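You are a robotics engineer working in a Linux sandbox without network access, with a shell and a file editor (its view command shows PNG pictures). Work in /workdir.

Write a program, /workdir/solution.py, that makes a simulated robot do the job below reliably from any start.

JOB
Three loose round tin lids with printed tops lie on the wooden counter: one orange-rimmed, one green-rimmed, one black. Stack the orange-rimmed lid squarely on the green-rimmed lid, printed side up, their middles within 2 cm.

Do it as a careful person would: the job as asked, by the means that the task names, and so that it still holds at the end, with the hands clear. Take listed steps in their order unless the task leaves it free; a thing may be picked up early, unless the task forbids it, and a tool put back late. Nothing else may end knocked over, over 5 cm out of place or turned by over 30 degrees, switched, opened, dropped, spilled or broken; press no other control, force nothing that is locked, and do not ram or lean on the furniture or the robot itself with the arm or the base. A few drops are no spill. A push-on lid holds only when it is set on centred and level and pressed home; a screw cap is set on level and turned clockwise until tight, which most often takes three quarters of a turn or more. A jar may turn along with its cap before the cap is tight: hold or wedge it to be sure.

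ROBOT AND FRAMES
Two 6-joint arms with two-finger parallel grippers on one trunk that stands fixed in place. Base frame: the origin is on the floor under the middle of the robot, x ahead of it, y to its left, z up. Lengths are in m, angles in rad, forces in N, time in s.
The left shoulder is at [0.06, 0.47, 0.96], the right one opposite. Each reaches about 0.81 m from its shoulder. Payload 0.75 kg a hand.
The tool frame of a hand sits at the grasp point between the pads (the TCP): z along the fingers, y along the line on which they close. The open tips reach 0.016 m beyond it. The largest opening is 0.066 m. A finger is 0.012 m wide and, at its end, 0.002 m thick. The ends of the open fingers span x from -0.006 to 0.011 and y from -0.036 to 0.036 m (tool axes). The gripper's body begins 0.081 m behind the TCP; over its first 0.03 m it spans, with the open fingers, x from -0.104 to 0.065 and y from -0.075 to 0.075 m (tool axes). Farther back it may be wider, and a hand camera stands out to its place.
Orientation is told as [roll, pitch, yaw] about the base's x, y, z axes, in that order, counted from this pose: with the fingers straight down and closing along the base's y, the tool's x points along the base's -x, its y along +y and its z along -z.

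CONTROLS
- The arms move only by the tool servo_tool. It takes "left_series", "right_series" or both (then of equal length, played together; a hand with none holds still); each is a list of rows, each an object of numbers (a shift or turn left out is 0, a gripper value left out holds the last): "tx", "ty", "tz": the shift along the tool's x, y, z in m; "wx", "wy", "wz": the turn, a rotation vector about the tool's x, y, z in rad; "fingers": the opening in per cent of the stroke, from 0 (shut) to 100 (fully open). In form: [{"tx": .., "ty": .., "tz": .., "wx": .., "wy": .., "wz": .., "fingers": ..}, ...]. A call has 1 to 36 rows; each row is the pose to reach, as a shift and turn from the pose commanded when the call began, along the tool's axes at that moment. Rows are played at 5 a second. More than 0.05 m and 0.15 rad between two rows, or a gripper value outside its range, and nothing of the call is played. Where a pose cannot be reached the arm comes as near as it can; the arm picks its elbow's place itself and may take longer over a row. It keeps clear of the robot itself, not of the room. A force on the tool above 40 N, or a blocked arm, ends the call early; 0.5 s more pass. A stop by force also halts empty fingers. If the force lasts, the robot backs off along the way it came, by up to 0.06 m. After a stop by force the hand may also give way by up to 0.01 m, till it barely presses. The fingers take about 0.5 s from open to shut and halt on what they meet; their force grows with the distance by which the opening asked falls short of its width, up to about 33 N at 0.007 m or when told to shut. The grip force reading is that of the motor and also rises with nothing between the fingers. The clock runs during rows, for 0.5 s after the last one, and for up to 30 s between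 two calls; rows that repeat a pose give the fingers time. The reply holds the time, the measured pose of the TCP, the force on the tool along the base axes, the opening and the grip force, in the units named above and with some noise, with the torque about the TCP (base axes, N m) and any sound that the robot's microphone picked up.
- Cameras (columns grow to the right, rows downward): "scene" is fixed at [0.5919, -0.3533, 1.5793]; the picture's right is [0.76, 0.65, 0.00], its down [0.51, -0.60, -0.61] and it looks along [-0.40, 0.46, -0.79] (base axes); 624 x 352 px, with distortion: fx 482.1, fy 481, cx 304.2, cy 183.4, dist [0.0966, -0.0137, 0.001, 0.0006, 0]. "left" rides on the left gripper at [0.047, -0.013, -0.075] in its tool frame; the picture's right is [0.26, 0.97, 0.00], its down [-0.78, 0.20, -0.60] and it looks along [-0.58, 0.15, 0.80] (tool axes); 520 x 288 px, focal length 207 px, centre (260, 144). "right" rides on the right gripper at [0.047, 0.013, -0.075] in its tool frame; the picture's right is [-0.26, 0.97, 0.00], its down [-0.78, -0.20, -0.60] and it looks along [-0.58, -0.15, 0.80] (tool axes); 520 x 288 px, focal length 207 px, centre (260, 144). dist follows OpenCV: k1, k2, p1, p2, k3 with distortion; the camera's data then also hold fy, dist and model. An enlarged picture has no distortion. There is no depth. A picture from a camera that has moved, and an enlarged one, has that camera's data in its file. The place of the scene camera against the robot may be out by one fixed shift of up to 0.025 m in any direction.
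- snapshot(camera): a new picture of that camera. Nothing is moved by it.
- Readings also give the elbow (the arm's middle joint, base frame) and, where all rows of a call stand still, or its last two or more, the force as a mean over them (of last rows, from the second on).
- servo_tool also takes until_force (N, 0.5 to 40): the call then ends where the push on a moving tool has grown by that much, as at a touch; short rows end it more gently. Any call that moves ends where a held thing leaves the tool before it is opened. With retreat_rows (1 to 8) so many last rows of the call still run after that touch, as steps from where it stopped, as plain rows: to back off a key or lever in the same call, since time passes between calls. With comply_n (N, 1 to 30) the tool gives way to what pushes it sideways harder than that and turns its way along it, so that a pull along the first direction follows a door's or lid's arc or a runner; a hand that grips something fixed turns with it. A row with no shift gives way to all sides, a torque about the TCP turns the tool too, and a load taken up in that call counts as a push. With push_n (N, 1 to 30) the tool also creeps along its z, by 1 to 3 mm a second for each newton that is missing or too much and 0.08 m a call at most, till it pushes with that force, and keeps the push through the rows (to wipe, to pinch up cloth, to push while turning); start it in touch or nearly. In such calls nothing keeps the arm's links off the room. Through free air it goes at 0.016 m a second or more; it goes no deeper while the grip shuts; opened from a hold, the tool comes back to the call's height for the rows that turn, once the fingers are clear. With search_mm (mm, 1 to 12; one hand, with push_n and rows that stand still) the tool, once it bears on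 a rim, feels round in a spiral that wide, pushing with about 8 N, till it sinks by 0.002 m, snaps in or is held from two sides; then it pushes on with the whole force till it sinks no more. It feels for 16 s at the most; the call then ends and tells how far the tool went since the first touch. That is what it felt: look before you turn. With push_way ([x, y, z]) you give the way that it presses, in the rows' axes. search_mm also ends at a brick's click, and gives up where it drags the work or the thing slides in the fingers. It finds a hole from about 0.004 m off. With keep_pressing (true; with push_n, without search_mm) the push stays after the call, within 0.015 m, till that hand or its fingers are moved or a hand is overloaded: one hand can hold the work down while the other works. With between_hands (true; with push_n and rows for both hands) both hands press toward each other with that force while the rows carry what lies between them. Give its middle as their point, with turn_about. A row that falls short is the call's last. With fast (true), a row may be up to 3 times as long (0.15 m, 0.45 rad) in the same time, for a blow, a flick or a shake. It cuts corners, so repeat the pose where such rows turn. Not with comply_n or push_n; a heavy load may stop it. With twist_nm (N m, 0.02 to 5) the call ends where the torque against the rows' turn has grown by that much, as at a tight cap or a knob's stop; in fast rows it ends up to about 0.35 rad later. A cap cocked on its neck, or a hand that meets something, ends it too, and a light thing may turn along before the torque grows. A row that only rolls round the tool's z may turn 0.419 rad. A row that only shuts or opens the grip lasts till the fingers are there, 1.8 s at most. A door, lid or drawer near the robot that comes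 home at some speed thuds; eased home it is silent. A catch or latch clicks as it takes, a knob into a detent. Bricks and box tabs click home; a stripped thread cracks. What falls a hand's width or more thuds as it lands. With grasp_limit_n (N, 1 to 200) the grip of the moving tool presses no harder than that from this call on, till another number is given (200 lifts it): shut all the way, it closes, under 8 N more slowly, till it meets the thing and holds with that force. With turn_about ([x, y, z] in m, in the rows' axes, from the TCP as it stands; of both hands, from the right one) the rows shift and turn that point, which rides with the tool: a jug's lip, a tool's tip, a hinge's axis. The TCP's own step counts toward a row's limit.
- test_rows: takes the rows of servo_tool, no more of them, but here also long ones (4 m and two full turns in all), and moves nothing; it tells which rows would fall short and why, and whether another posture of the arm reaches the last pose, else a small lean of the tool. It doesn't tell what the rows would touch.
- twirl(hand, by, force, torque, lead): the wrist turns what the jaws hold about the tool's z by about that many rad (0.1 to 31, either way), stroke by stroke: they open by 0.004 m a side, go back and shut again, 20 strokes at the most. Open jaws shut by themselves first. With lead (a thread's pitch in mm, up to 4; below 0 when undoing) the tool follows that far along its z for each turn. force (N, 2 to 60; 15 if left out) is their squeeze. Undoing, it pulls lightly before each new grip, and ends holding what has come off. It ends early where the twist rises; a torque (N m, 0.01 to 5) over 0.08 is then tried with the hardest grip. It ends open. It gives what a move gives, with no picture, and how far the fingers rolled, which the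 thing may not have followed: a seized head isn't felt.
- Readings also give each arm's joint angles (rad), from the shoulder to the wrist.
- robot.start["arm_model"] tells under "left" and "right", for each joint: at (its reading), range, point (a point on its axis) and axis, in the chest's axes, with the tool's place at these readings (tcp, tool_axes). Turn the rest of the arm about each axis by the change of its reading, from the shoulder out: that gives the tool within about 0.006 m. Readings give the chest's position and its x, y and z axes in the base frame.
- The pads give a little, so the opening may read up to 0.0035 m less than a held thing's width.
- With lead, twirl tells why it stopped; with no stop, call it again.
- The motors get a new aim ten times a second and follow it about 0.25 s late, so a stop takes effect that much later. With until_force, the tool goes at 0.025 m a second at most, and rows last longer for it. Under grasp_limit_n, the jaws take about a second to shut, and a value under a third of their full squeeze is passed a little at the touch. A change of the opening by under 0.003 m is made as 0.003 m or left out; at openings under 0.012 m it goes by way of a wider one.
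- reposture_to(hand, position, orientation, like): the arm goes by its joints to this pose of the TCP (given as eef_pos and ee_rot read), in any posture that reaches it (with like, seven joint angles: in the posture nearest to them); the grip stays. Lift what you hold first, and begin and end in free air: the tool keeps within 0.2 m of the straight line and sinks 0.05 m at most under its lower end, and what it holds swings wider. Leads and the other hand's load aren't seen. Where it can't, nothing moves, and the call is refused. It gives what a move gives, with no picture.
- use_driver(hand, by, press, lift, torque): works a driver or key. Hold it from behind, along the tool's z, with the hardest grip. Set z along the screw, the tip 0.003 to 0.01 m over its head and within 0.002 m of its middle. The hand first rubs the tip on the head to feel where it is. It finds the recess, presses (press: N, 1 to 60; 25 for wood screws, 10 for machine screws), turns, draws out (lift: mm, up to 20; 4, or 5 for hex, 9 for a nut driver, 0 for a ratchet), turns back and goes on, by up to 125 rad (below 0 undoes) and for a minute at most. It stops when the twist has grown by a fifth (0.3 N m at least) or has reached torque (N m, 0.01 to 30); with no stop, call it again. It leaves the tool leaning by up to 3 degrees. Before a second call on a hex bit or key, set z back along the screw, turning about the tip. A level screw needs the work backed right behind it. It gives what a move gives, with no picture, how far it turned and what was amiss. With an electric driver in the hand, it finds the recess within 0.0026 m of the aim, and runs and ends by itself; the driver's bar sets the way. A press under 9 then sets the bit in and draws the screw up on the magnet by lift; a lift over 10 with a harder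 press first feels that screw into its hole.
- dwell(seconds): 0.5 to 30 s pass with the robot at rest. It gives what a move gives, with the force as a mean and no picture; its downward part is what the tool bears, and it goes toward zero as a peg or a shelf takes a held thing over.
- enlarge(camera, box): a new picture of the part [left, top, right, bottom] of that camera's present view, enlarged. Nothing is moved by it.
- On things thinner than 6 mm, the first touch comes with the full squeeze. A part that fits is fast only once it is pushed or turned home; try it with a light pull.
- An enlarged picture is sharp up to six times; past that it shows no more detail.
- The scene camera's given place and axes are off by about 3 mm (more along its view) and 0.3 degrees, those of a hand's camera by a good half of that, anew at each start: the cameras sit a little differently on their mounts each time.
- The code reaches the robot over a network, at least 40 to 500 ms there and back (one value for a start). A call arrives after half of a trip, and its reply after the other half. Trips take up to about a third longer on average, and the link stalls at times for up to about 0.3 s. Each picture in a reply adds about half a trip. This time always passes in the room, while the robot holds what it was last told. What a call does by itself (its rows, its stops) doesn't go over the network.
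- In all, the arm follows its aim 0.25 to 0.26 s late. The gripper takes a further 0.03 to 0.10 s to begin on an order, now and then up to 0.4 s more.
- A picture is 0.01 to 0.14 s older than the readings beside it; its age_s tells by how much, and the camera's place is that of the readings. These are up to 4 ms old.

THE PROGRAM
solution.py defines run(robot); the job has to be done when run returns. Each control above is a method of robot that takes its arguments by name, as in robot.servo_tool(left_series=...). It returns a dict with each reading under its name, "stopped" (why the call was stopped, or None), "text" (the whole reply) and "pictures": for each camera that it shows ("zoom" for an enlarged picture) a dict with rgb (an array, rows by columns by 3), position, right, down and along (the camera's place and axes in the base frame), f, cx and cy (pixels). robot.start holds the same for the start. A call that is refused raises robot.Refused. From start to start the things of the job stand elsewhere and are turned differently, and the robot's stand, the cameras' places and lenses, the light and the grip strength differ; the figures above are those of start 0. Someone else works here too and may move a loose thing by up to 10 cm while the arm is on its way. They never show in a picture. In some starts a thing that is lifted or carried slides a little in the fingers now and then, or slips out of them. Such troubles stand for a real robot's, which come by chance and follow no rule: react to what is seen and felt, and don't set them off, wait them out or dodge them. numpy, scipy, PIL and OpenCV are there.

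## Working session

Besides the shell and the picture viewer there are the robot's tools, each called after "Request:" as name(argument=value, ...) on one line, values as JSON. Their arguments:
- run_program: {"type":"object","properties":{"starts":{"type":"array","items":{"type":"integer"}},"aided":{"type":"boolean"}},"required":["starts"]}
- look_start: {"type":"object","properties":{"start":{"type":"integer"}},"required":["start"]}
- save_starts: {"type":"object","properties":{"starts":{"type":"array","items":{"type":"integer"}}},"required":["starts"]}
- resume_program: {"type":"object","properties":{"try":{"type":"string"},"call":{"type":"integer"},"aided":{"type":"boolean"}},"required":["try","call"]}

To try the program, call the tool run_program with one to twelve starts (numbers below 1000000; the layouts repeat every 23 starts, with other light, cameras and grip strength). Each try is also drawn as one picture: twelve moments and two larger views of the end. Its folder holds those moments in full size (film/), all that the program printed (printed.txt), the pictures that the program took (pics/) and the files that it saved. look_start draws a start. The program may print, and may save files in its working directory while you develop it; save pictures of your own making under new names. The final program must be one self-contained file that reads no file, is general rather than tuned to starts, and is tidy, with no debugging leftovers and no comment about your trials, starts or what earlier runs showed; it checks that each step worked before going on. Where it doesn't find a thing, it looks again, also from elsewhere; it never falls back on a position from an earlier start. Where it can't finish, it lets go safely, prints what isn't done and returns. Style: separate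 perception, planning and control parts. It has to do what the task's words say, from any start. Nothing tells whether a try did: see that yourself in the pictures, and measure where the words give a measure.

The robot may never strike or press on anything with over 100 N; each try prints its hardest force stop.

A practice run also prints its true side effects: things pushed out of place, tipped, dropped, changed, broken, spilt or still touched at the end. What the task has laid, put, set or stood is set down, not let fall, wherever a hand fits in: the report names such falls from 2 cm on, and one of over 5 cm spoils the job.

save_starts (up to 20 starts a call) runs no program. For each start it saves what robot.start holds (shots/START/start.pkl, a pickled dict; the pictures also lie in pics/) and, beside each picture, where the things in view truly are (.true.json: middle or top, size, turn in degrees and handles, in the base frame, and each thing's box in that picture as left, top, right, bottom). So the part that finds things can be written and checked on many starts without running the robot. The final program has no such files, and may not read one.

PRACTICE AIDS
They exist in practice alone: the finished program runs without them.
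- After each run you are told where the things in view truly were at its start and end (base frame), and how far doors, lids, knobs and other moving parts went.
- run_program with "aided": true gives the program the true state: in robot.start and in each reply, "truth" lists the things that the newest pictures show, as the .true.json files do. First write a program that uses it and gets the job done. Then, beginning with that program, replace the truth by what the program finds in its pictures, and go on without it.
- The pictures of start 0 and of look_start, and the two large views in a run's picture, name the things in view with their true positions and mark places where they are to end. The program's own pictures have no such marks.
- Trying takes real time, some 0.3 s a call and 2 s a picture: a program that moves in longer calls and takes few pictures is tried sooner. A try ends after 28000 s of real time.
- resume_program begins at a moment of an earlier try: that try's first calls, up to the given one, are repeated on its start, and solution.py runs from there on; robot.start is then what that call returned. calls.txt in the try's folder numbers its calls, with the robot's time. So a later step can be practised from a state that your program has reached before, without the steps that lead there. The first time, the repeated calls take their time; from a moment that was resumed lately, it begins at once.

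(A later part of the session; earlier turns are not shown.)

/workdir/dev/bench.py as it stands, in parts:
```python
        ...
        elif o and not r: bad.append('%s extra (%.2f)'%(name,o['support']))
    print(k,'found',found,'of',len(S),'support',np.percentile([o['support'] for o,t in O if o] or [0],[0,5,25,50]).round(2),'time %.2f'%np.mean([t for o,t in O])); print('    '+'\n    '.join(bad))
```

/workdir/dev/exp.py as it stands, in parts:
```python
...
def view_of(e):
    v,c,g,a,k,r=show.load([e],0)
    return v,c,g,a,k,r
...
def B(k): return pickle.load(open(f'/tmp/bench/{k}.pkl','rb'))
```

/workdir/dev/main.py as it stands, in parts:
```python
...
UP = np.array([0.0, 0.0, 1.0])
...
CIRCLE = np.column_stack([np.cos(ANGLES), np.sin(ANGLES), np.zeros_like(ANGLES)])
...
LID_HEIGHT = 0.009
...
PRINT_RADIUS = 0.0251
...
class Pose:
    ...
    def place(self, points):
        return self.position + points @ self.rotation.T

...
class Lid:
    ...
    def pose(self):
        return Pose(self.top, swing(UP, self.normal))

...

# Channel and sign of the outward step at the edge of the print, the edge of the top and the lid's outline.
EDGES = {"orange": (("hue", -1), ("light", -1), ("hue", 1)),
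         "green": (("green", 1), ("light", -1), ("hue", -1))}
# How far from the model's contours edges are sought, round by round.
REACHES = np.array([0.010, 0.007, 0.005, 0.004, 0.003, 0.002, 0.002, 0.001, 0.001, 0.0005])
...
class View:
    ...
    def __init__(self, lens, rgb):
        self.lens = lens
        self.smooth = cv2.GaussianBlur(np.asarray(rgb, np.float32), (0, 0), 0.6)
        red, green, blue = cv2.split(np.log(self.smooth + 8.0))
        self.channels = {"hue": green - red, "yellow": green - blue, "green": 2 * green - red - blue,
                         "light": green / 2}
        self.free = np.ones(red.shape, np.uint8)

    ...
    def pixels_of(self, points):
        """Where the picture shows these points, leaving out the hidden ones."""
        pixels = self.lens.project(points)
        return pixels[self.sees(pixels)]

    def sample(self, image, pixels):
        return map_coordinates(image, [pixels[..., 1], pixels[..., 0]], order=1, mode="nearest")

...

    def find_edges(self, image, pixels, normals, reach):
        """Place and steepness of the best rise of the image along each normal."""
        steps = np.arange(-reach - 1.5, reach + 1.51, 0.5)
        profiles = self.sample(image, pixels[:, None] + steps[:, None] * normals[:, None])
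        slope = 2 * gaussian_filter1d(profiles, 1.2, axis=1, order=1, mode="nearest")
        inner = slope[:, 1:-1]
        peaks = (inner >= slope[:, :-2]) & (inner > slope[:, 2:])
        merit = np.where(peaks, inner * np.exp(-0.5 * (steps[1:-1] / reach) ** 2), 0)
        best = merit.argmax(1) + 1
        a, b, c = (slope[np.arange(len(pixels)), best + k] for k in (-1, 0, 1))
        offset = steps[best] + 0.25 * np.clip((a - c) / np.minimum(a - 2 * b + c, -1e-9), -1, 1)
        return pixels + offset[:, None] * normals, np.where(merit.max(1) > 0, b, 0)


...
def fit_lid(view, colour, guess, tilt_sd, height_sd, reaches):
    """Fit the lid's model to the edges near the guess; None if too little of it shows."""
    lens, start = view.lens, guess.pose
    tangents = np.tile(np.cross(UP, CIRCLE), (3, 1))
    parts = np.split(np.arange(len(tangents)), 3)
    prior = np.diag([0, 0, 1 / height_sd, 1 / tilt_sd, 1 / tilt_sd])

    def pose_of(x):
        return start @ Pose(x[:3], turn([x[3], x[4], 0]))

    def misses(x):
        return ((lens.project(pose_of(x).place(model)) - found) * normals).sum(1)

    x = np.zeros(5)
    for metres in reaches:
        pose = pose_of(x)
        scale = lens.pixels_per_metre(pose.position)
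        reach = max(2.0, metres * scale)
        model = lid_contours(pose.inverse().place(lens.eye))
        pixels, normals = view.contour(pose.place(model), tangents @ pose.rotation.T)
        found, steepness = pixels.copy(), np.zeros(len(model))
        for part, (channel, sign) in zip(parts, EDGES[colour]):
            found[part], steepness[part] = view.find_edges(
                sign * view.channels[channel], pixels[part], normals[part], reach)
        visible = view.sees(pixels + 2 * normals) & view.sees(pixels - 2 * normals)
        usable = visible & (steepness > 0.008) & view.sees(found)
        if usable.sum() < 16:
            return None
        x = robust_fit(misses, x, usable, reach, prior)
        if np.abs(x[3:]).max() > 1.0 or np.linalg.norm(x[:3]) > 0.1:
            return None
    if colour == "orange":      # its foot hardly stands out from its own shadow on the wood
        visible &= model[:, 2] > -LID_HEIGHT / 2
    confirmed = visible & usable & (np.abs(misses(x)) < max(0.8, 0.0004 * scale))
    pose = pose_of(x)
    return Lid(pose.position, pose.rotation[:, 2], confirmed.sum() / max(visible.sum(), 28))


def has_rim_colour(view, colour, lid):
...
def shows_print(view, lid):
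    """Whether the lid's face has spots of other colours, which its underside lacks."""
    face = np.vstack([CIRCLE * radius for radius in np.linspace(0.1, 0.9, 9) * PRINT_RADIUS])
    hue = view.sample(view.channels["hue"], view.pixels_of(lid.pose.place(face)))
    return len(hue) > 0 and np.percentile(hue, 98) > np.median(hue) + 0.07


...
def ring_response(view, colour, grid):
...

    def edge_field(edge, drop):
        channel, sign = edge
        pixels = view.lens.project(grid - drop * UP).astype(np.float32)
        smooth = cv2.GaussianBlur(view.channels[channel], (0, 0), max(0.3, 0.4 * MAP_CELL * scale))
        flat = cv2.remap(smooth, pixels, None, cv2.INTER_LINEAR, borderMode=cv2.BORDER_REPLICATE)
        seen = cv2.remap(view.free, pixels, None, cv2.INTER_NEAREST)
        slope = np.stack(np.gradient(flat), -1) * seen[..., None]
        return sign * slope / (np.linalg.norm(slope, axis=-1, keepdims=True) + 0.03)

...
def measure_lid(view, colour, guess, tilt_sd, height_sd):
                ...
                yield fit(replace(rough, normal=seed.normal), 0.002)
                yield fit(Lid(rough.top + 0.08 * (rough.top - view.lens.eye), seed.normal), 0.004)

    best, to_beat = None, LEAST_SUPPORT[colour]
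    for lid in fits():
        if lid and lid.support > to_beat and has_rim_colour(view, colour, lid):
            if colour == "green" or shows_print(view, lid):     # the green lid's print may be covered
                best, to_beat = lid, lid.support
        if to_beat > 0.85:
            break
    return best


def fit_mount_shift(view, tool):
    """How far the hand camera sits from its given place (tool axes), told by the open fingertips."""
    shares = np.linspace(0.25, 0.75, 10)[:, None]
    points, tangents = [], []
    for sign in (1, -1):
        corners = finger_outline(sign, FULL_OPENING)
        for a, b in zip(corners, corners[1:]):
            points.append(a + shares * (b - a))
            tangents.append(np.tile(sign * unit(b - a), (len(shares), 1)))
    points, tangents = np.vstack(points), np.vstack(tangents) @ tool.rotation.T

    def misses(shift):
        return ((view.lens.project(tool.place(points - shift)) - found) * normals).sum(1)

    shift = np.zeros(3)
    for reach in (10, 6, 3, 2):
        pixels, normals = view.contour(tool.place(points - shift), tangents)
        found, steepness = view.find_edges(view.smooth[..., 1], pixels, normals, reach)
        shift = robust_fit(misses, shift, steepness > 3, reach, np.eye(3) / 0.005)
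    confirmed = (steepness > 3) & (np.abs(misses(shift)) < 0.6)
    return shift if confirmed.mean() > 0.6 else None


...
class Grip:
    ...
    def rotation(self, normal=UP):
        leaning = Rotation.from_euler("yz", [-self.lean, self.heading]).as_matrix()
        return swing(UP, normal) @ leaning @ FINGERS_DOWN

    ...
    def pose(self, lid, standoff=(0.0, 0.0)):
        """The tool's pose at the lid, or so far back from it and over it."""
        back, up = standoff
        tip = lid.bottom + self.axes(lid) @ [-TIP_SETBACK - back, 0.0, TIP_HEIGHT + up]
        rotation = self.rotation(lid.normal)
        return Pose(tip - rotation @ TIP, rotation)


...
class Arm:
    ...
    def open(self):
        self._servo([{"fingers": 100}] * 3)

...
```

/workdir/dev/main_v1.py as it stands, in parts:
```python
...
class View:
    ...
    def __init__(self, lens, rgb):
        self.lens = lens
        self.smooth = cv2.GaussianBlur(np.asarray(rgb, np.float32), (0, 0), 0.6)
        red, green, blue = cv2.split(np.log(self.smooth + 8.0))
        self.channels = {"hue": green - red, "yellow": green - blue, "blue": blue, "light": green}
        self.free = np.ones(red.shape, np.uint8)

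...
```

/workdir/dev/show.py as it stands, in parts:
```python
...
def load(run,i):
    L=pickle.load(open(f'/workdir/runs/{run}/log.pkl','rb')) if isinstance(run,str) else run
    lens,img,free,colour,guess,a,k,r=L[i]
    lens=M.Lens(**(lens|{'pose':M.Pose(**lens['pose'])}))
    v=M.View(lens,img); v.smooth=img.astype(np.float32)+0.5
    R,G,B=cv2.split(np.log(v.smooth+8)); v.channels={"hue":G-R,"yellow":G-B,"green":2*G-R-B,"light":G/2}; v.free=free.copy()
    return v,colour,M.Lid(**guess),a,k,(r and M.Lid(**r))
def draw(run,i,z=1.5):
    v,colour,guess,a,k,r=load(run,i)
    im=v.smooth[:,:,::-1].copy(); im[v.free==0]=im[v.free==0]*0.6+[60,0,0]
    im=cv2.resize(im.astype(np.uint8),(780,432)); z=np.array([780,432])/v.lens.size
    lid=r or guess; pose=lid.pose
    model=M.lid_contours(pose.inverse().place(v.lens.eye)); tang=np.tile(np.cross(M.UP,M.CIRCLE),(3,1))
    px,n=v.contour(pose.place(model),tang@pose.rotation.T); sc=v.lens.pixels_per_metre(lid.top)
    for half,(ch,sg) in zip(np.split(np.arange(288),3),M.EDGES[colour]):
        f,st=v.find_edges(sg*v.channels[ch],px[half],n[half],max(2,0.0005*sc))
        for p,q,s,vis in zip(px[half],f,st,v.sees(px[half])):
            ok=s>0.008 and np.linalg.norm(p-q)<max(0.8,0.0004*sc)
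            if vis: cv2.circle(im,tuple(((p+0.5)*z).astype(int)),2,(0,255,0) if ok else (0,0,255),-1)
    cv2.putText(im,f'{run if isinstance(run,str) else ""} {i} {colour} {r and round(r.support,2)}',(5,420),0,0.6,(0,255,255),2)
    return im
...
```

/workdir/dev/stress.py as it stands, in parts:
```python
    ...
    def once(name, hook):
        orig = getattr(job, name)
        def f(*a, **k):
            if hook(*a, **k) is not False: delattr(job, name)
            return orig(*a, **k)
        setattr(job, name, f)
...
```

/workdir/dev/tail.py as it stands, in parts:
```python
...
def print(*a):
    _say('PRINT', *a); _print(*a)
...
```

View /tmp/a.png

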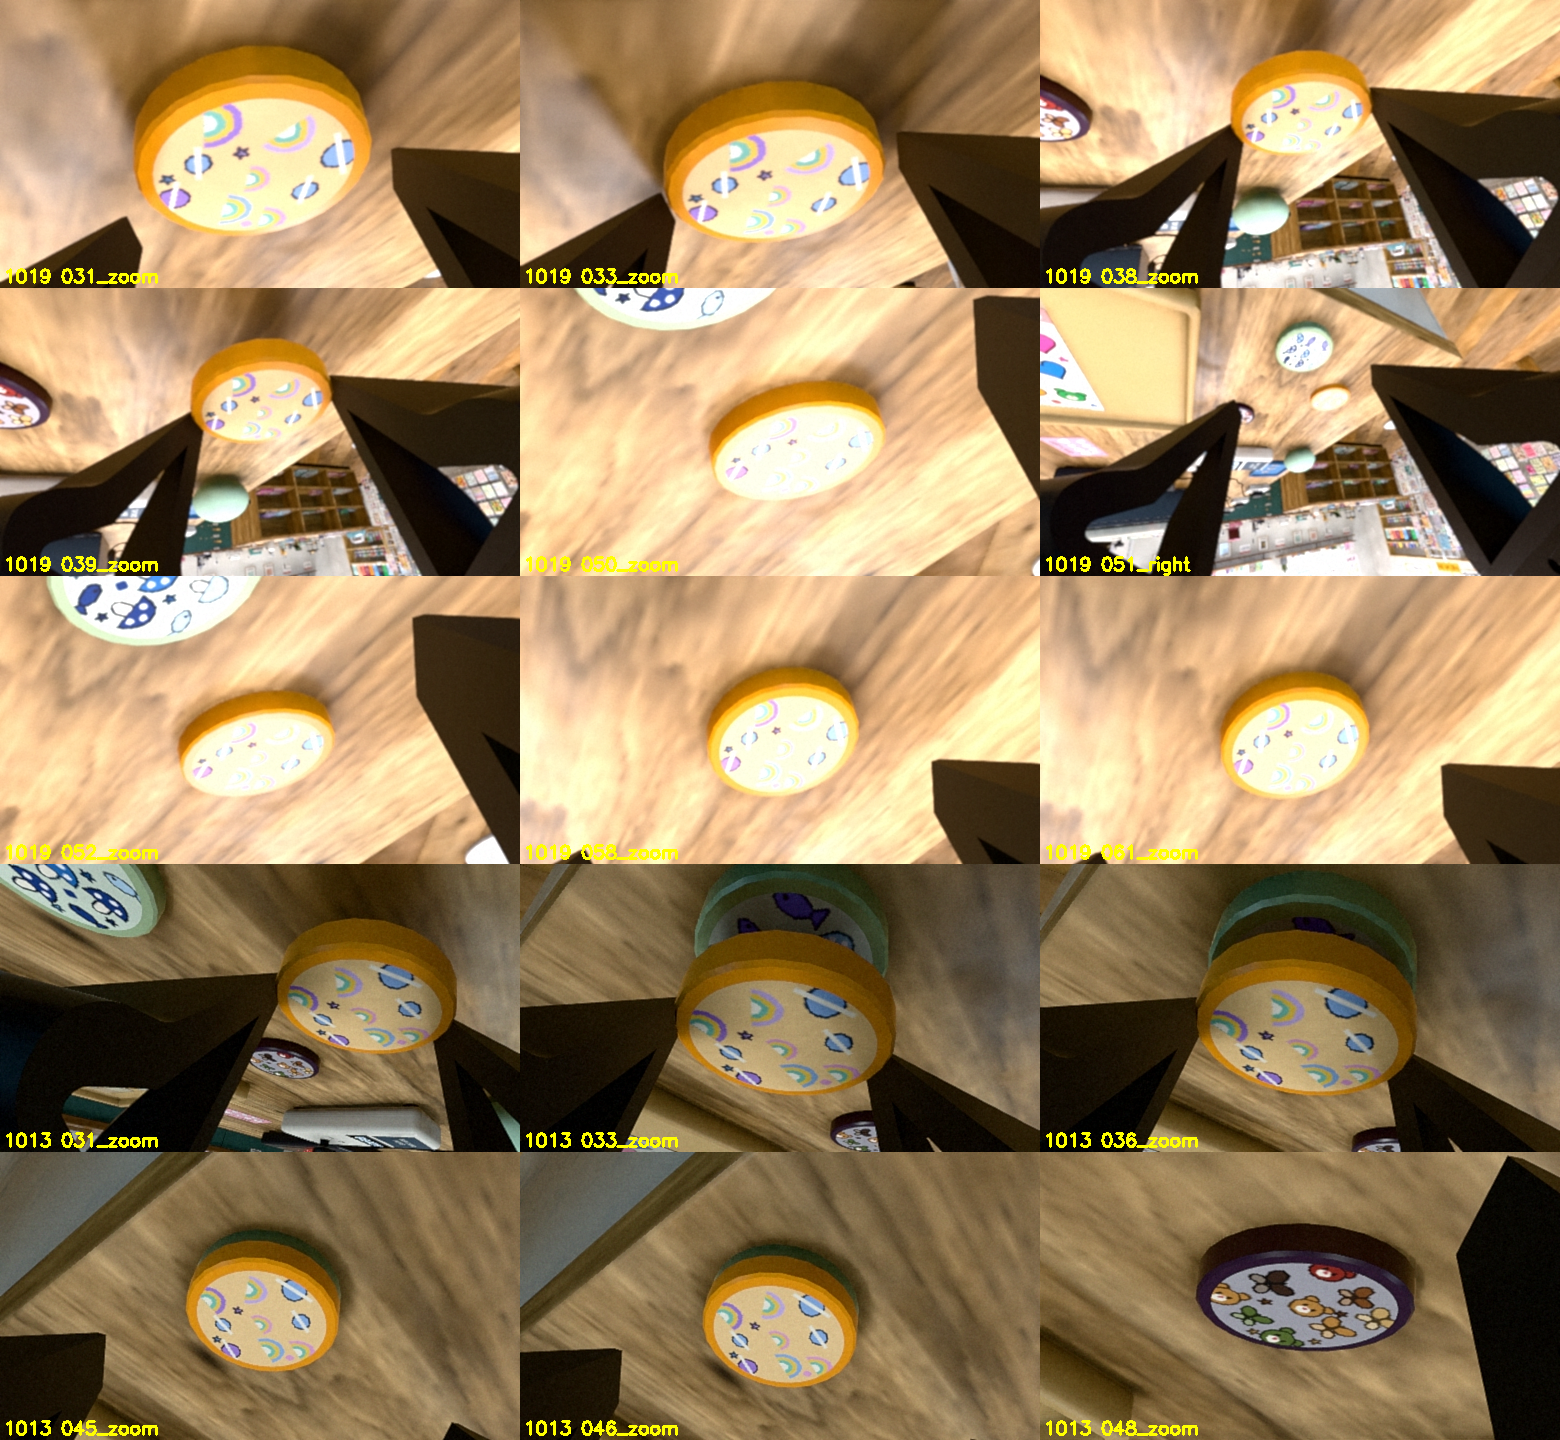

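```bash
cd /workdir && cat dev/main.py dev/tail.py > solution.py && python3 -c "import solution"
```

```text
(no output)
```

Request:
run_program(starts=[1019,1013], aided=true)

```text
start 1019: the program ran to its end; ended at 65 s after 44 calls; force stops 0; side effects: none; picture: runs/019_start1019/film.png
truly, at the start (base frame, m): tin lid middle [0.52, -0.053, 0.904], turned 0.0 degrees; tin lid middle [0.45, -0.133, 0.904], turned 0.0 degrees; heart sticker pack middle [0.54, -0.365, 0.909], turned 90.0 degrees; customer tray middle [0.54, -0.38, 0.91], turned 0.0 degrees; fish sticker pack middle [0.54, -0.465, 0.909], turned 90.0 degrees; tin lid middle [0.6, -0.173, 0.904], turned 0.0 degrees; card reader power switch middle [0.77, -0.21, 0.95], turned to 70.0 degrees (shut 0.0, open 70.0)
truly, at the end (base frame, m): tin lid middle [0.452, -0.133, 0.913], turned -1.0 degrees; tin lid middle [0.45, -0.133, 0.904], turned 0.0 degrees; tin lid middle [0.6, -0.173, 0.904], turned 0.0 degrees; heart sticker pack middle [0.54, -0.365, 0.909], turned 90.0 degrees; customer tray middle [0.54, -0.38, 0.91], turned 0.0 degrees; card reader power switch middle [0.77, -0.21, 0.95], turned to 70.0 degrees (shut 0.0, open 70.0); card reader middle [0.77, -0.16, 0.917], turned 0.0 degrees; squishy toy middle [0.75, 0.009, 0.926]
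truly, parts that move: card reader power switch turns from 0 (shut) to 70 (open) degrees: 70 at the start, 70 to 70 on the way, 70 at the end; rolls drawer slides from 0 (shut) to 475 (open) mm: 0 at the start, 0 to 0 on the way, 0 at the end
Done: the orange lid lies squarely on the green one.

start 1013: the program ran to its end; ended at 49 s after 38 calls; force stops 0; side effects: none; picture: runs/019_start1013/film.png
truly, at the start (base frame, m): tin lid middle [0.52, 0.033, 0.904], turned 0.0 degrees; tin lid middle [0.45, -0.047, 0.904], turned 0.0 degrees; heart sticker pack middle [0.54, -0.315, 0.909], turned 90.0 degrees; customer tray middle [0.54, -0.33, 0.91], turned 0.0 degrees; tin lid middle [0.6, -0.087, 0.904], turned 0.0 degrees; fish sticker pack middle [0.54, -0.415, 0.909], turned 90.0 degrees
truly, at the end (base frame, m): tin lid middle [0.453, -0.047, 0.913], turned -9.0 degrees; tin lid middle [0.452, -0.046, 0.904], turned 0.0 degrees; tin lid middle [0.6, -0.087, 0.904], turned 0.0 degrees; fish sticker pack middle [0.54, -0.415, 0.909], turned 90.0 degrees; customer tray middle [0.54, -0.33, 0.91], turned 0.0 degrees; heart sticker pack middle [0.54, -0.315, 0.909], turned 90.0 degrees; squishy toy middle [0.75, 0.059, 0.926]; card reader middle [0.77, -0.11, 0.917], turned 0.0 degrees; card reader power switch middle [0.77, -0.16, 0.95], turned to 70.0 degrees (shut 0.0, open 70.0)
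truly, parts that move: card reader power switch turns from 0 (shut) to 70 (open) degrees: 70 at the start, 70 to 70 on the way, 70 at the end; rolls drawer slides from 0 (shut) to 475 (open) mm: 0 at the start, 0 to 0 on the way, 0 at the end
Done: the orange lid lies squarely on the green one.
```

```bash
cd /workdir && for r in runs/019_*; do echo $r; grep -E "measure|PRINT|STOPPED|NOTE s" $r/trace.txt | tr -s ' ' | cut -c1-120; done
```

```text
runs/019_start1013
 measure 0 orange top [513.9 30.1 926.8] d [-10.1 -25.9 -38.7] tilt [-0.3 0.1] sup 0.94
 measure 1 orange top [513.8 30. 926.6] d [-0.1 -0.1 -0.2] tilt [-0.3 0.1] sup 0.95
 measure 2 green top [443.2 -51.2 925.1] d [-0.8 -3.2 -4.6] tilt [-0.2 0.3] sup 0.98
 measure 3 orange top [528.1 25.8 917.6] d [14.3 -4.1 -9. ] tilt [-4.4 -1.7] sup 0.88
 measure 4 green top [446.6 -55.9 907.3] d [ 3.5 -4.7 -17.8] tilt [-0. 0.3] sup 0.94
 NOTE survey [72.3 78.2 -8.9]
 measure 5 orange top [516.1 22.8 909.7] d [-2.8 0.5 2.3] tilt [-0.1 0.2] sup 0.85
 NOTE survey [69.4 79. -6.9]
 measure 6 orange top [516.6 23.9 909.5] d [0.6 0.7 0.1] tilt [0.1 0.1] sup 0.94
 measure 7 orange top [516.7 23.8 909.6] d [ 0. -0.2 0.2] tilt [-0. 0.1] sup 0.95
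 measure 8 orange top [517. 24.1 909.3] d [ 0.3 0.2 -0.3] tilt [-0.1 0. ] sup 0.93
 measure 9 orange top [516.6 24.1 909.2] d [-0.3 0.1 -0.1] tilt [ 0.1 -0. ] sup 0.95
 measure 10 orange top [516. 21.6 938.2] d [-1.1 -1. 0.1] tilt [0. 0.3] sup 0.84
 measure 11 orange top [448.8 -53.8 939.1] d [-0.1 0.1 0.1] tilt [-0.4 -0.2] sup 0.81
 measure 12 green top [446.5 -55.5 909. ] d [-0.1 0.4 1.7] tilt [ 0.2 -0.1] sup 0.96
 NOTE set 20.0 [2.3 1.7 1.1] [ 9. 0.2 17.7] [-502.6 -1.2 -864.5]
 measure 13 orange top [445.9 -56.7 928.3] d [-0.1 0.1 0.1] tilt [-0.1 0.1] sup 0.89
 measure 14 green top [446.2 -55.7 909.3] d [-0.3 -0.2 0.3] tilt [-0.3 0. ] sup 0.93
 NOTE set 8.0 [-0.3 -1. 2.1] [ 9.1 0.2 17.5] [-504.9 -2.1 -863.2]
 measure 15 orange top [448.6 -56.8 917.7] d [ 2.3 -1.1 -0.6] tilt [-0.1 -0. ] sup 0.91
 measure 16 green top [446.8 -55.5 910.4] d [0.6 0.2 1.1] tilt [-0.1 0.1] sup 1.00
 NOTE survey [ 1.5 -1.4 -1.8]
PRINT Done: the orange lid lies squarely on the green one.
runs/019_start1019
 measure 0 orange top [528.1 -49.6 914. ] d [ 44.1 28.4 -34.5] tilt [-0.1 0.2] sup 0.91
 measure 1 orange top [528.5 -49.4 913.7] d [ 0.4 0.2 -0.3] tilt [-0.1 0.1] sup 0.90
 measure 2 green top [ 458.4 -129.3 913.7] d [ 4.4 2.7 -2. ] tilt [-0. 0.2] sup 1.00
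 measure 3 orange None
 measure 4 orange None
 measure 5 orange None
 measure 6 orange None
 measure 7 green top [ 449.6 -130.9 910.6] d [-8.8 -1.6 -3.1] tilt [-0.3 -0.7] sup 0.95
 measure 8 orange top [517.7 -53.1 909.6] d [-10.8 -3.7 -4.1] tilt [0.2 0.4] sup 0.71
 NOTE survey [69.2 79.9 -8.5]
 measure 9 orange top [518.1 -51.7 909.7] d [ 0. 0.6 -0.5] tilt [-0. -0.1] sup 0.71
 NOTE survey [69.2 80.3 -9.1]
 measure 10 orange top [520. -53.3 909.4] d [ 1.9 -1.4 -0.1] tilt [-0.1 0.2] sup 0.75
 measure 11 orange top [520.2 -53.6 909.3] d [ 0.3 -0.5 -0.2] tilt [-0.1 -0.1] sup 0.72
 measure 12 orange top [520.7 -53.8 909.1] d [ 0.5 -0.1 -0.1] tilt [ 0. -0.] sup 0.74
 measure 13 orange top [520.9 -53.6 909. ] d [ 0.3 0.2 -0.1] tilt [-0.2 0. ] sup 0.76
 measure 14 orange top [521.5 -52.9 943.1] d [-0.1 -0.2 0.2] tilt [-0.9 -0.3] sup 0.53
 measure 15 orange top [ 450.6 -130.4 940.9] d [ 0. 0. -0.2] tilt [ 0.2 -0.2] sup 0.66
 measure 16 green top [ 450.6 -133.5 909.1] d [ 1.6 -1.3 -0.6] tilt [ 0.2 -0.2] sup 0.91
 NOTE set 20.0 [0. 3.2 2.8] [ 8.3 -0.1 20.6] [-496.2 -0.3 -868.2]
 measure 17 orange top [ 449.6 -134. 930. ] d [-0.1 -0.1 0.1] tilt [-0.3 -0.4] sup 0.58
 measure 18 green top [ 450.6 -133.4 908.8] d [ 0.1 0.1 -0.3] tilt [ 0.3 -0.1] sup 0.92
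 NOTE set 8.0 [-1. -0.5 4.2] [ 8.3 -0.1 20.5] [-496.3 1.8 -868.1]
 measure 19 orange top [ 449.7 -131.5 917.9] d [-0.9 1.9 0.1] tilt [ 0. -0.] sup 0.74
 measure 20 green top [ 450.2 -129.5 906.4] d [-0.4 3.9 -2.5] tilt [ 0.2 -0.1] sup 0.95
 NOTE survey [-0.5 -2. 2.6]
PRINT Done: the orange lid lies squarely on the green one.
```

```bash
cd /workdir && python3 dev/show.py 019_start1019 3 8 14 17 && cat > /tmp/t6.py <<'E'
import sys; sys.path.insert(0,'/workdir/dev')
from exp import *
L=pickle.load(open('/workdir/runs/019_start1019/log.pkl','rb'))
for i in (3,8,9,12,14,15,17,19):
    v,c,g,a,k,r=view_of(L[i]); l=r or M.fit_lid(v,c,Lid(np.array([0.518,-0.052,0.9097]),UP),0.1,0.02,M.REACHES)
    face=np.vstack([CIRCLE*r*PRINT_RADIUS for r in np.linspace(0.1,0.9,9)]); px=v.pixels_of(l.pose.place(face))
    h=v.sample(v.channels['hue'],px); y=v.sample(v.channels['yellow'],px)
    print(i,round(l.support,2),has_rim_colour(v,c,l),'print hue %.3f yel %.3f'%(np.percentile(h,98)-np.median(h),np.median(y)-np.percentile(y,2)), 'face rgb',[int(np.median(v.sample(v.smooth[...,j],px))) for j in range(3)])
E
python3 /tmp/t6.py
```

```text
3 0.38 True print hue 0.034 yel 0.088 face rgb [254, 254, 241]
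8 0.71 True print hue 0.094 yel 0.220 face rgb [254, 254, 218]
9 0.71 True print hue 0.082 yel 0.212 face rgb [254, 254, 219]
12 0.74 True print hue 0.196 yel 0.468 face rgb [254, 242, 188]
14 0.53 True print hue 0.085 yel 0.331 face rgb [254, 251, 202]
15 0.66 True print hue 0.181 yel 0.459 face rgb [254, 243, 192]
17 0.58 True print hue 0.152 yel 0.426 face rgb [254, 249, 198]
19 0.74 True print hue 0.101 yel 0.303 face rgb [254, 253, 203]
```

View /tmp/a.png

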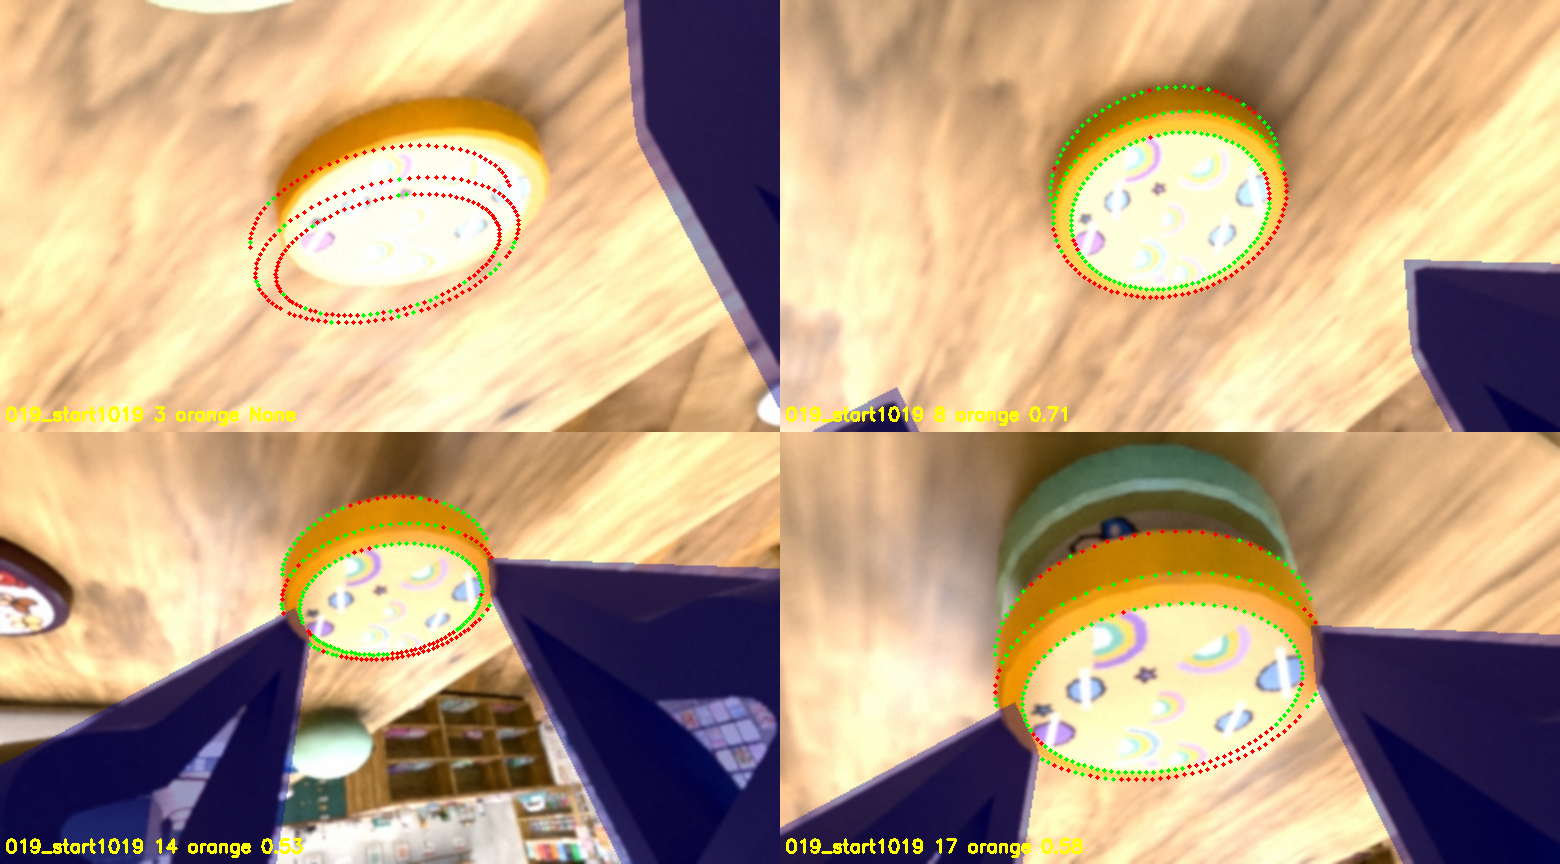

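```bash
cd /workdir && cp dev/final_v4.py solution.py && cp dev/main.py dev/main_v4.py && cat > dev/aug_make.py <<'E'
import sys; sys.path.insert(0,'/workdir/dev')
from exp import *
import copy
rs=np.random.RandomState(1)
def face(v,l):
    px=v.pixels_of(l.pose.place(np.vstack([CIRCLE*r*PRINT_RADIUS for r in (0.3,0.6,0.9)])))
    return np.array([np.median(v.sample(v.smooth[...,j],px)) for j in range(3)]) if len(px) else None
def aug(e,gain,noise):
    e=list(e); im=e[1].astype(np.float32)*gain*np.exp(rs.randn(3)*0.04)
    if noise: im=im+cv2.GaussianBlur((rs.randn(*im.shape)*noise).astype(np.float32),(0,0),0.6)
    e[1]=np.clip(im,0,255).astype(np.uint8); return tuple(e)
out={k:([],[]) for k in ('bright','dark','real','gbright','gdark','stack','stackdark','stackbright','negbright')}
def add(k,n,i,e,r): out[k][0].append((n,i,e)); out[k][1].append(r)
for k in ('easy','hard'):
    for (n,i,e),r in zip(B(k),B(k+'_ref')):
        if not r or r['support']<0.72 or n=='009_start113' or rs.rand()<0.5: continue
        v=view_of(e)[0]; f=face(v,Lid(**r))
        if f is None: continue
        add('bright',n,i,aug(e,max(1,rs.uniform(190,235)/f[2]),0),r)
        if rs.rand()<0.5: add('dark',n,i,aug(e,min(1,rs.uniform(90,130)/f[0]),5),r)
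for (n,i,e),r in zip(B('green'),B('green_ref')):
    if r and r['support']>0.85:
        m=np.median(e[1][...,1]); add('gbright',n,i,aug(e,max(1,rs.uniform(170,225)/m),0),r); add('gdark',n,i,aug(e,min(1,rs.uniform(50,80)/m),5),r)
for (n,i,e),r in list(zip(B('neg'),B('neg_ref')))[::3]: add('negbright',n,i,aug(e,1.5,0),None)
import glob,os
for d in sorted(glob.glob('/workdir/runs/01[1369]_*')):
    n=os.path.basename(d); L=pickle.load(open(d+'/log.pkl','rb')); T=open(d+'/trace.txt').read().split('\n')
    if n=='019_start1019':
        for i,e in enumerate(L):
            if e[3]=='orange' and e[7]: add('real',n,i,e,e[7])
    for j,l in enumerate(T):
        if 'Done' in l and 'measure' in T[j-2]:
            i=int(T[j-2].split()[1]); e=L[i]
            if e[3]=='green':
                m=np.median(e[1][...,1]); add('stack',n,i,e,e[7]); add('stackdark',n,i,aug(e,min(1,rs.uniform(60,90)/m),5),e[7]); add('stackbright',n,i,aug(e,max(1,rs.uniform(170,225)/m),0),e[7])
for k,(S,R) in out.items():
    print(k,len(S)); pickle.dump(S,open(f'/tmp/bench/{k}.pkl','wb')); pickle.dump(R,open(f'/tmp/bench/{k}_ref.pkl','wb'))
E
python3 dev/aug_make.py && python3 - <<'E'
s=open('/workdir/dev/bench.py').read()
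s=s.replace("""print('    '+'\\n    '.join(bad))""","""print('      off',sum(' off ' in b for b in bad),'missed',sum('missed' in b for b in bad), '; '.join(bad)[:int(os.environ.get('W',0))])""").replace("'time %.2f'%np.mean([t for o,t in O]))","'time %.2f'%np.mean([t for o,t in O]),end='')")
open('/workdir/dev/bench.py','w').write(s)
E
python3 dev/bench.py real bright dark gbright gdark stack stackdark stackbright negbright
```

```text
bright 177
dark 92
real 12
gbright 99
gdark 99
stack 36
stackdark 36
stackbright 36
negbright 70
real found 12 of 12 support [0.53 0.56 0.69 0.72] time 0.30      off 0 missed 0 
bright found 135 of 177 support [0.52 0.55 0.63 0.73] time 0.28      off 4 missed 42 
dark found 91 of 92 support [0.63 0.7  0.77 0.82] time 0.22      off 1 missed 1 
gbright found 91 of 99 support [0.68 0.73 0.84 0.93] time 0.12      off 4 missed 8 
gdark found 98 of 99 support [0.7  0.74 0.8  0.84] time 0.19      off 13 missed 1 
stack found 36 of 36 support [0.93 0.94 0.95 1.  ] time 0.01      off 0 missed 0 
stackdark found 36 of 36 support [0.71 0.72 0.77 0.81] time 0.23      off 13 missed 0 
stackbright found 36 of 36 support [0.92 0.93 0.97 1.  ] time 0.02      off 0 missed 0 
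negbright found 0 of 70 support [0. 0. 0. 0.] time 0.28      off 0 missed 0 
```

```bash
cd /workdir && diff dev/main.py dev/main_v4.py; python3 - <<'E'
s=open('dev/main.py').read()
def rep(a,b):
    global s
    assert s.count(a)==1,(s.count(a),a); s=s.replace(a,b)
rep('''# Channel and sign of the outward step at the edge of the print, the edge of the top and the lid's outline.
EDGES = {"orange": (("hue", -1), ("light", -1), ("hue", 1)),
         "green": (("green", 1), ("light", -1), ("hue", -1))}
''','''# The channels that step outward, with signed weights: at the edge of the print, of the top, of the whole lid.
import os; A=float(os.environ.get('A',0.25)); C=float(os.environ.get('C',0.25))
EDGES = {"orange": ({"hue": -1, "yellow": A}, {"light": -0.5}, {"hue": 1, "yellow": -C}),
         "green": ({"green": 1}, {"light": -0.5}, {"hue": -1})}
''')
rep('''"light": green / 2}''','''"light": green}''')
rep('''    def find_edges(self, image, pixels, normals, reach):
        """Place and steepness of the best rise of the image along each normal."""
        steps = np.arange(-reach - 1.5, reach + 1.51, 0.5)
        profiles = self.sample(image, pixels[:, None] + steps[:, None] * normals[:, None])
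        slope = 2 * gaussian_filter1d(profiles, 1.2, axis=1, order=1, mode="nearest")
''','''    def find_edges(self, images, pixels, normals, reach):
        """Place and steepness of the best rise in any of the images along each normal."""
        steps = np.arange(-reach - 1.5, reach + 1.51, 0.5)
        lines = pixels[:, None] + steps[:, None] * normals[:, None]
        profiles = np.array([self.sample(image, lines) for image in images])
        slope = 2 * gaussian_filter1d(profiles, 1.2, order=1, mode="nearest").max(0)
''')
rep('''    parts = np.split(np.arange(len(tangents)), 3)
''','''    parts = np.split(np.arange(len(tangents)), 3)
    cues = [[weight * view.channels[name] for name, weight in edge.items()] for edge in EDGES[colour]]
''')
rep('''        for part, (channel, sign) in zip(parts, EDGES[colour]):
            found[part], steepness[part] = view.find_edges(
                sign * view.channels[channel], pixels[part], normals[part], reach)
''','''        for part, images in zip(parts, cues):
            found[part], steepness[part] = view.find_edges(images, pixels[part], normals[part], reach)
''')
rep('''    if colour == "orange":      # its foot hardly stands out from its own shadow on the wood
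        visible &= model[:, 2] > -LID_HEIGHT / 2
    confirmed = visible & usable & (np.abs(misses(x)) < max(0.8, 0.0004 * scale))
    pose = pose_of(x)
    return Lid(pose.position, pose.rotation[:, 2], confirmed.sum() / max(visible.sum(), 28))
''','''    confirmed = usable & (np.abs(misses(x)) < max(0.8, 0.0004 * scale))
    # On the far side the top's edge is also the outline, and counts once.
    _, top, outline = parts
    foot = model[outline, 2] < -LID_HEIGHT / 2
    confirmed[top] |= confirmed[outline] & ~foot
    visible[outline] &= foot & (colour == "green")      # an orange foot is lost in its own shadow
    pose = pose_of(x)
    return Lid(pose.position, pose.rotation[:, 2], confirmed[visible].sum() / max(visible.sum(), 28))
''')
rep('''    def edge_field(edge, drop):
        channel, sign = edge
''','''    def edge_field(edge, drop):
        channel, sign = next(iter(edge.items()))
''')
rep("view.find_edges(view.smooth[..., 1], pixels","view.find_edges([view.smooth[..., 1]], pixels")
rep('''    """Whether the lid's face has spots of other colours, which its underside lacks."""
    face = np.vstack([CIRCLE * radius for radius in np.linspace(0.1, 0.9, 9) * PRINT_RADIUS])
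    hue = view.sample(view.channels["hue"], view.pixels_of(lid.pose.place(face)))
    return len(hue) > 0 and np.percentile(hue, 98) > np.median(hue) + 0.07
''','''    """Whether the lid's face has spots of other colours or is dazzlingly pale; its underside is neither."""
    face = np.vstack([CIRCLE * radius for radius in np.linspace(0.1, 0.9, 9) * PRINT_RADIUS])
    pixels = view.pixels_of(lid.pose.place(face))
    hue, level = view.sample(view.channels["hue"], pixels), view.sample(view.smooth[..., 1], pixels)
    return len(pixels) > 0 and (np.percentile(hue, 98) > np.median(hue) + 0.07 or np.median(level) > 235)
''')
open('dev/main.py','w').write(s)
s=open('dev/show.py').read()
s=s.replace('"light":G/2}','"light":G}').replace("for half,(ch,sg) in","for half,cue in").replace("v.find_edges(sg*v.channels[ch],","v.find_edges([w*v.channels[ch] for ch,w in cue.items()],")
open('dev/show.py','w').write(s)
E
for AC in "0 0" "0.25 0.25"; do set -- $AC; echo "A=$1 C=$2"; A=$1 C=$2 python3 dev/bench.py real bright dark hard none negbright; done
```

```text
A=0 C=0
real found 12 of 12 support [0.66 0.7  0.85 0.91] time 0.09      off 0 missed 0 
bright found 164 of 177 support [0.52 0.55 0.71 0.82] time 0.23      off 8 missed 13 
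dark found 92 of 92 support [0.64 0.78 0.86 0.91] time 0.10      off 2 missed 0 
hard found 172 of 177 support [0.55 0.77 0.83 0.89] time 0.14      off 4 missed 1 
none found 33 of 118 support [0.54 0.56 0.83 0.89] time 0.28      off 3 missed 10 
negbright found 0 of 70 support [0. 0. 0. 0.] time 0.33      off 0 missed 0 
A=0.25 C=0.25
real found 12 of 12 support [0.56 0.63 0.86 0.93] time 0.11      off 3 missed 0 
bright found 176 of 177 support [0.52 0.69 0.79 0.88] time 0.18      off 13 missed 1 
dark found 92 of 92 support [0.62 0.78 0.87 0.91] time 0.09      off 2 missed 0 
hard found 172 of 177 support [0.57 0.64 0.83 0.88] time 0.16      off 15 missed 1 
none found 39 of 118 support [0.52 0.53 0.82 0.86] time 0.28      off 11 missed 11 
negbright found 0 of 70 support [0. 0. 0. 0.] time 0.34      off 0 missed 0 
```

```bash
cd /workdir && sed -i 's/if to_beat > 0.85:/if to_beat > 0.92:/' dev/main.py && for AC in "0 0" "0 0.25" "0.1 0.25" "0 0.12"; do set -- $AC; echo "A=$1 C=$2"; A=$1 C=$2 W=0 python3 dev/bench.py real bright hard none; done
```

```text
A=0 C=0
real found 12 of 12 support [0.66 0.7  0.85 0.91] time 0.28      off 0 missed 0 
bright found 164 of 177 support [0.52 0.55 0.71 0.82] time 0.28      off 8 missed 13 
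hard found 172 of 177 support [0.55 0.77 0.83 0.89] time 0.28      off 4 missed 1 
none found 33 of 118 support [0.54 0.56 0.83 0.89] time 0.32      off 3 missed 10 
A=0 C=0.25
real found 12 of 12 support [0.58 0.64 0.86 0.92] time 0.22      off 4 missed 0 
bright found 166 of 177 support [0.52 0.56 0.7  0.82] time 0.28      off 11 missed 11 
hard found 171 of 177 support [0.56 0.75 0.84 0.89] time 0.28      off 9 missed 2 
none found 34 of 118 support [0.52 0.55 0.81 0.84] time 0.32      off 12 missed 11 
A=0.1 C=0.25
real found 12 of 12 support [0.58 0.64 0.87 0.93] time 0.22      off 4 missed 0 
bright found 175 of 177 support [0.53 0.6  0.77 0.86] time 0.25      off 11 missed 2 
hard found 172 of 177 support [0.55 0.76 0.84 0.9 ] time 0.26      off 7 missed 1 
none found 34 of 118 support [0.52 0.55 0.83 0.86] time 0.34      off 10 missed 11 
A=0 C=0.12
real found 12 of 12 support [0.64 0.73 0.88 0.93] time 0.19      off 0 missed 0 
bright found 170 of 177 support [0.52 0.55 0.7  0.81] time 0.29      off 6 missed 7 
hard found 172 of 177 support [0.57 0.76 0.83 0.89] time 0.28      off 3 missed 1 
none found 36 of 118 support [0.52 0.54 0.83 0.87] time 0.34      off 4 missed 10 
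```

```bash
cd /workdir && for AC in "0.1 0" "0.18 0" "0.1 0.1"; do set -- $AC; echo "A=$1 C=$2"; A=$1 C=$2 W=420 python3 dev/bench.py real bright hard none; done
```

```text
A=0.1 C=0
real found 12 of 12 support [0.66 0.7  0.88 0.93] time 0.16      off 0 missed 0 
bright found 175 of 177 support [0.53 0.6  0.75 0.87] time 0.27      off 9 missed 2 009_112:85 missed (0.92); 009_112:321 off 4.1 (0.55 vs 0.93); 011_211:0 off 2.6 (0.98 vs 0.93); 012_212:189 off 2.4 (0.97 vs 0.99); 009_112:240 off 4.2 (0.55 vs 0.78); 009_114:67 off 5.2 (0.60 vs 0.80); 009_115:134 off 2.1 (0.63 vs 0.80); 009_115:175 off 6.8 (0.63 vs 0.85); 009_115:177 off 3.9 (0.61 vs 0.76); 010_112:36 off 2.4 (0.67 vs 0.82); 015_224:66 missed (0.75)
hard found 172 of 177 support [0.57 0.77 0.85 0.9 ] time 0.26      off 3 missed 1 009_112:156 off 9.4 (0.69 vs 0.63); 009_113:94 off 11.8 (0.57 vs 0.76); 009_113:116 missed (0.69); 015_224:66 off 9.3 (0.62 vs 0.75)
none found 36 of 118 support [0.52 0.53 0.83 0.91] time 0.32      off 2 missed 10 009_113:103 missed (0.67); 009_113:104 missed (0.70); 009_113:112 missed (0.65); 009_113:113 missed (0.63); 009_113:121 missed (0.62); 009_113:122 missed (0.67); 009_113:124 missed (0.74); 009_113:128 missed (0.62); 015_225:101 missed (0.90); 015_225:150 off 3.6 (0.53 vs 0.48); 015_226:46 missed (1.00); 015_226:49 off 80.9 (0.54 vs 0.93)
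A=0.18 C=0
real found 12 of 12 support [0.66 0.7  0.87 0.93] time 0.19      off 0 missed 0 
bright found 177 of 177 support [0.52 0.62 0.78 0.87] time 0.23      off 10 missed 0 009_112:321 off 3.9 (0.57 vs 0.93); 011_211:0 off 3.3 (0.95 vs 0.93); 012_212:189 off 2.5 (1.00 vs 0.99); 009_112:240 off 4.5 (0.59 vs 0.78); 009_115:134 off 2.6 (0.66 vs 0.80); 009_115:175 off 7.0 (0.71 vs 0.85); 009_115:177 off 7.1 (0.54 vs 0.76); 010_112:36 off 2.5 (0.75 vs 0.82); 010_116:108 off 2.1 (0.56 vs 0.76); 015_224:66 off 5.4 (0.52 vs 0.75)
hard found 172 of 177 support [0.53 0.74 0.85 0.9 ] time 0.23      off 7 missed 1 009_112:156 off 10.6 (0.97 vs 0.63); 009_112:240 off 2.8 (0.56 vs 0.78); 009_112:262 off 2.3 (0.57 vs 0.77); 009_112:328 off 2.4 (0.53 vs 0.77); 009_113:94 off 11.5 (0.58 vs 0.76); 009_113:116 missed (0.69); 014_223:61 off 4.7 (0.73 vs 0.83); 015_224:66 off 9.6 (0.61 vs 0.75)
none found 34 of 118 support [0.53 0.57 0.84 0.91] time 0.31      off 3 missed 11 009_113:103 missed (0.67); 009_113:104 missed (0.70); 009_113:112 missed (0.65); 009_113:113 missed (0.63); 009_113:121 missed (0.62); 009_113:122 missed (0.67); 009_113:124 missed (0.74); 009_113:128 missed (0.62); 015_225:89 off 2.3 (0.61 vs 0.52); 015_225:101 missed (0.90); 015_225:150 off 3.5 (0.55 vs 0.48); 015_225:191 off 2.0 (0.82 vs 0.74); 015_226:46 missed (1.00); 015_226:49 missed (0.93)
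A=0.1 C=0.1
real found 12 of 12 support [0.64 0.73 0.9  0.94] time 0.19      off 0 missed 0 
bright found 176 of 177 support [0.53 0.61 0.76 0.87] time 0.26      off 7 missed 1 009_112:321 off 3.4 (0.57 vs 0.93); 012_212:189 off 3.7 (0.99 vs 0.99); 015_225:49 off 2.5 (0.95 vs 0.82); 009_112:240 off 4.4 (0.55 vs 0.78); 009_114:67 off 4.9 (0.61 vs 0.80); 009_115:177 off 2.9 (0.59 vs 0.76); 010_112:36 off 2.3 (0.69 vs 0.82); 010_121:38 missed (0.80)
hard found 172 of 177 support [0.57 0.77 0.85 0.9 ] time 0.26      off 2 missed 1 009_112:156 off 9.7 (0.68 vs 0.63); 009_113:94 off 11.7 (0.57 vs 0.76); 009_113:116 missed (0.69)
none found 37 of 118 support [0.52 0.53 0.83 0.89] time 0.32      off 4 missed 10 009_113:103 missed (0.67); 009_113:104 missed (0.70); 009_113:112 missed (0.65); 009_113:113 missed (0.63); 009_113:121 missed (0.62); 009_113:122 missed (0.67); 009_113:124 missed (0.74); 009_113:128 missed (0.62); 015_225:101 missed (0.90); 015_225:148 off 2.4 (0.87 vs 0.73); 015_225:150 off 3.6 (0.53 vs 0.48); 015_225:154 off 11.9 (0.92 vs 0.58); 015_226:46 missed (1.00); 015_226:49 off 81.4 (0.54 vs 0.93)
```

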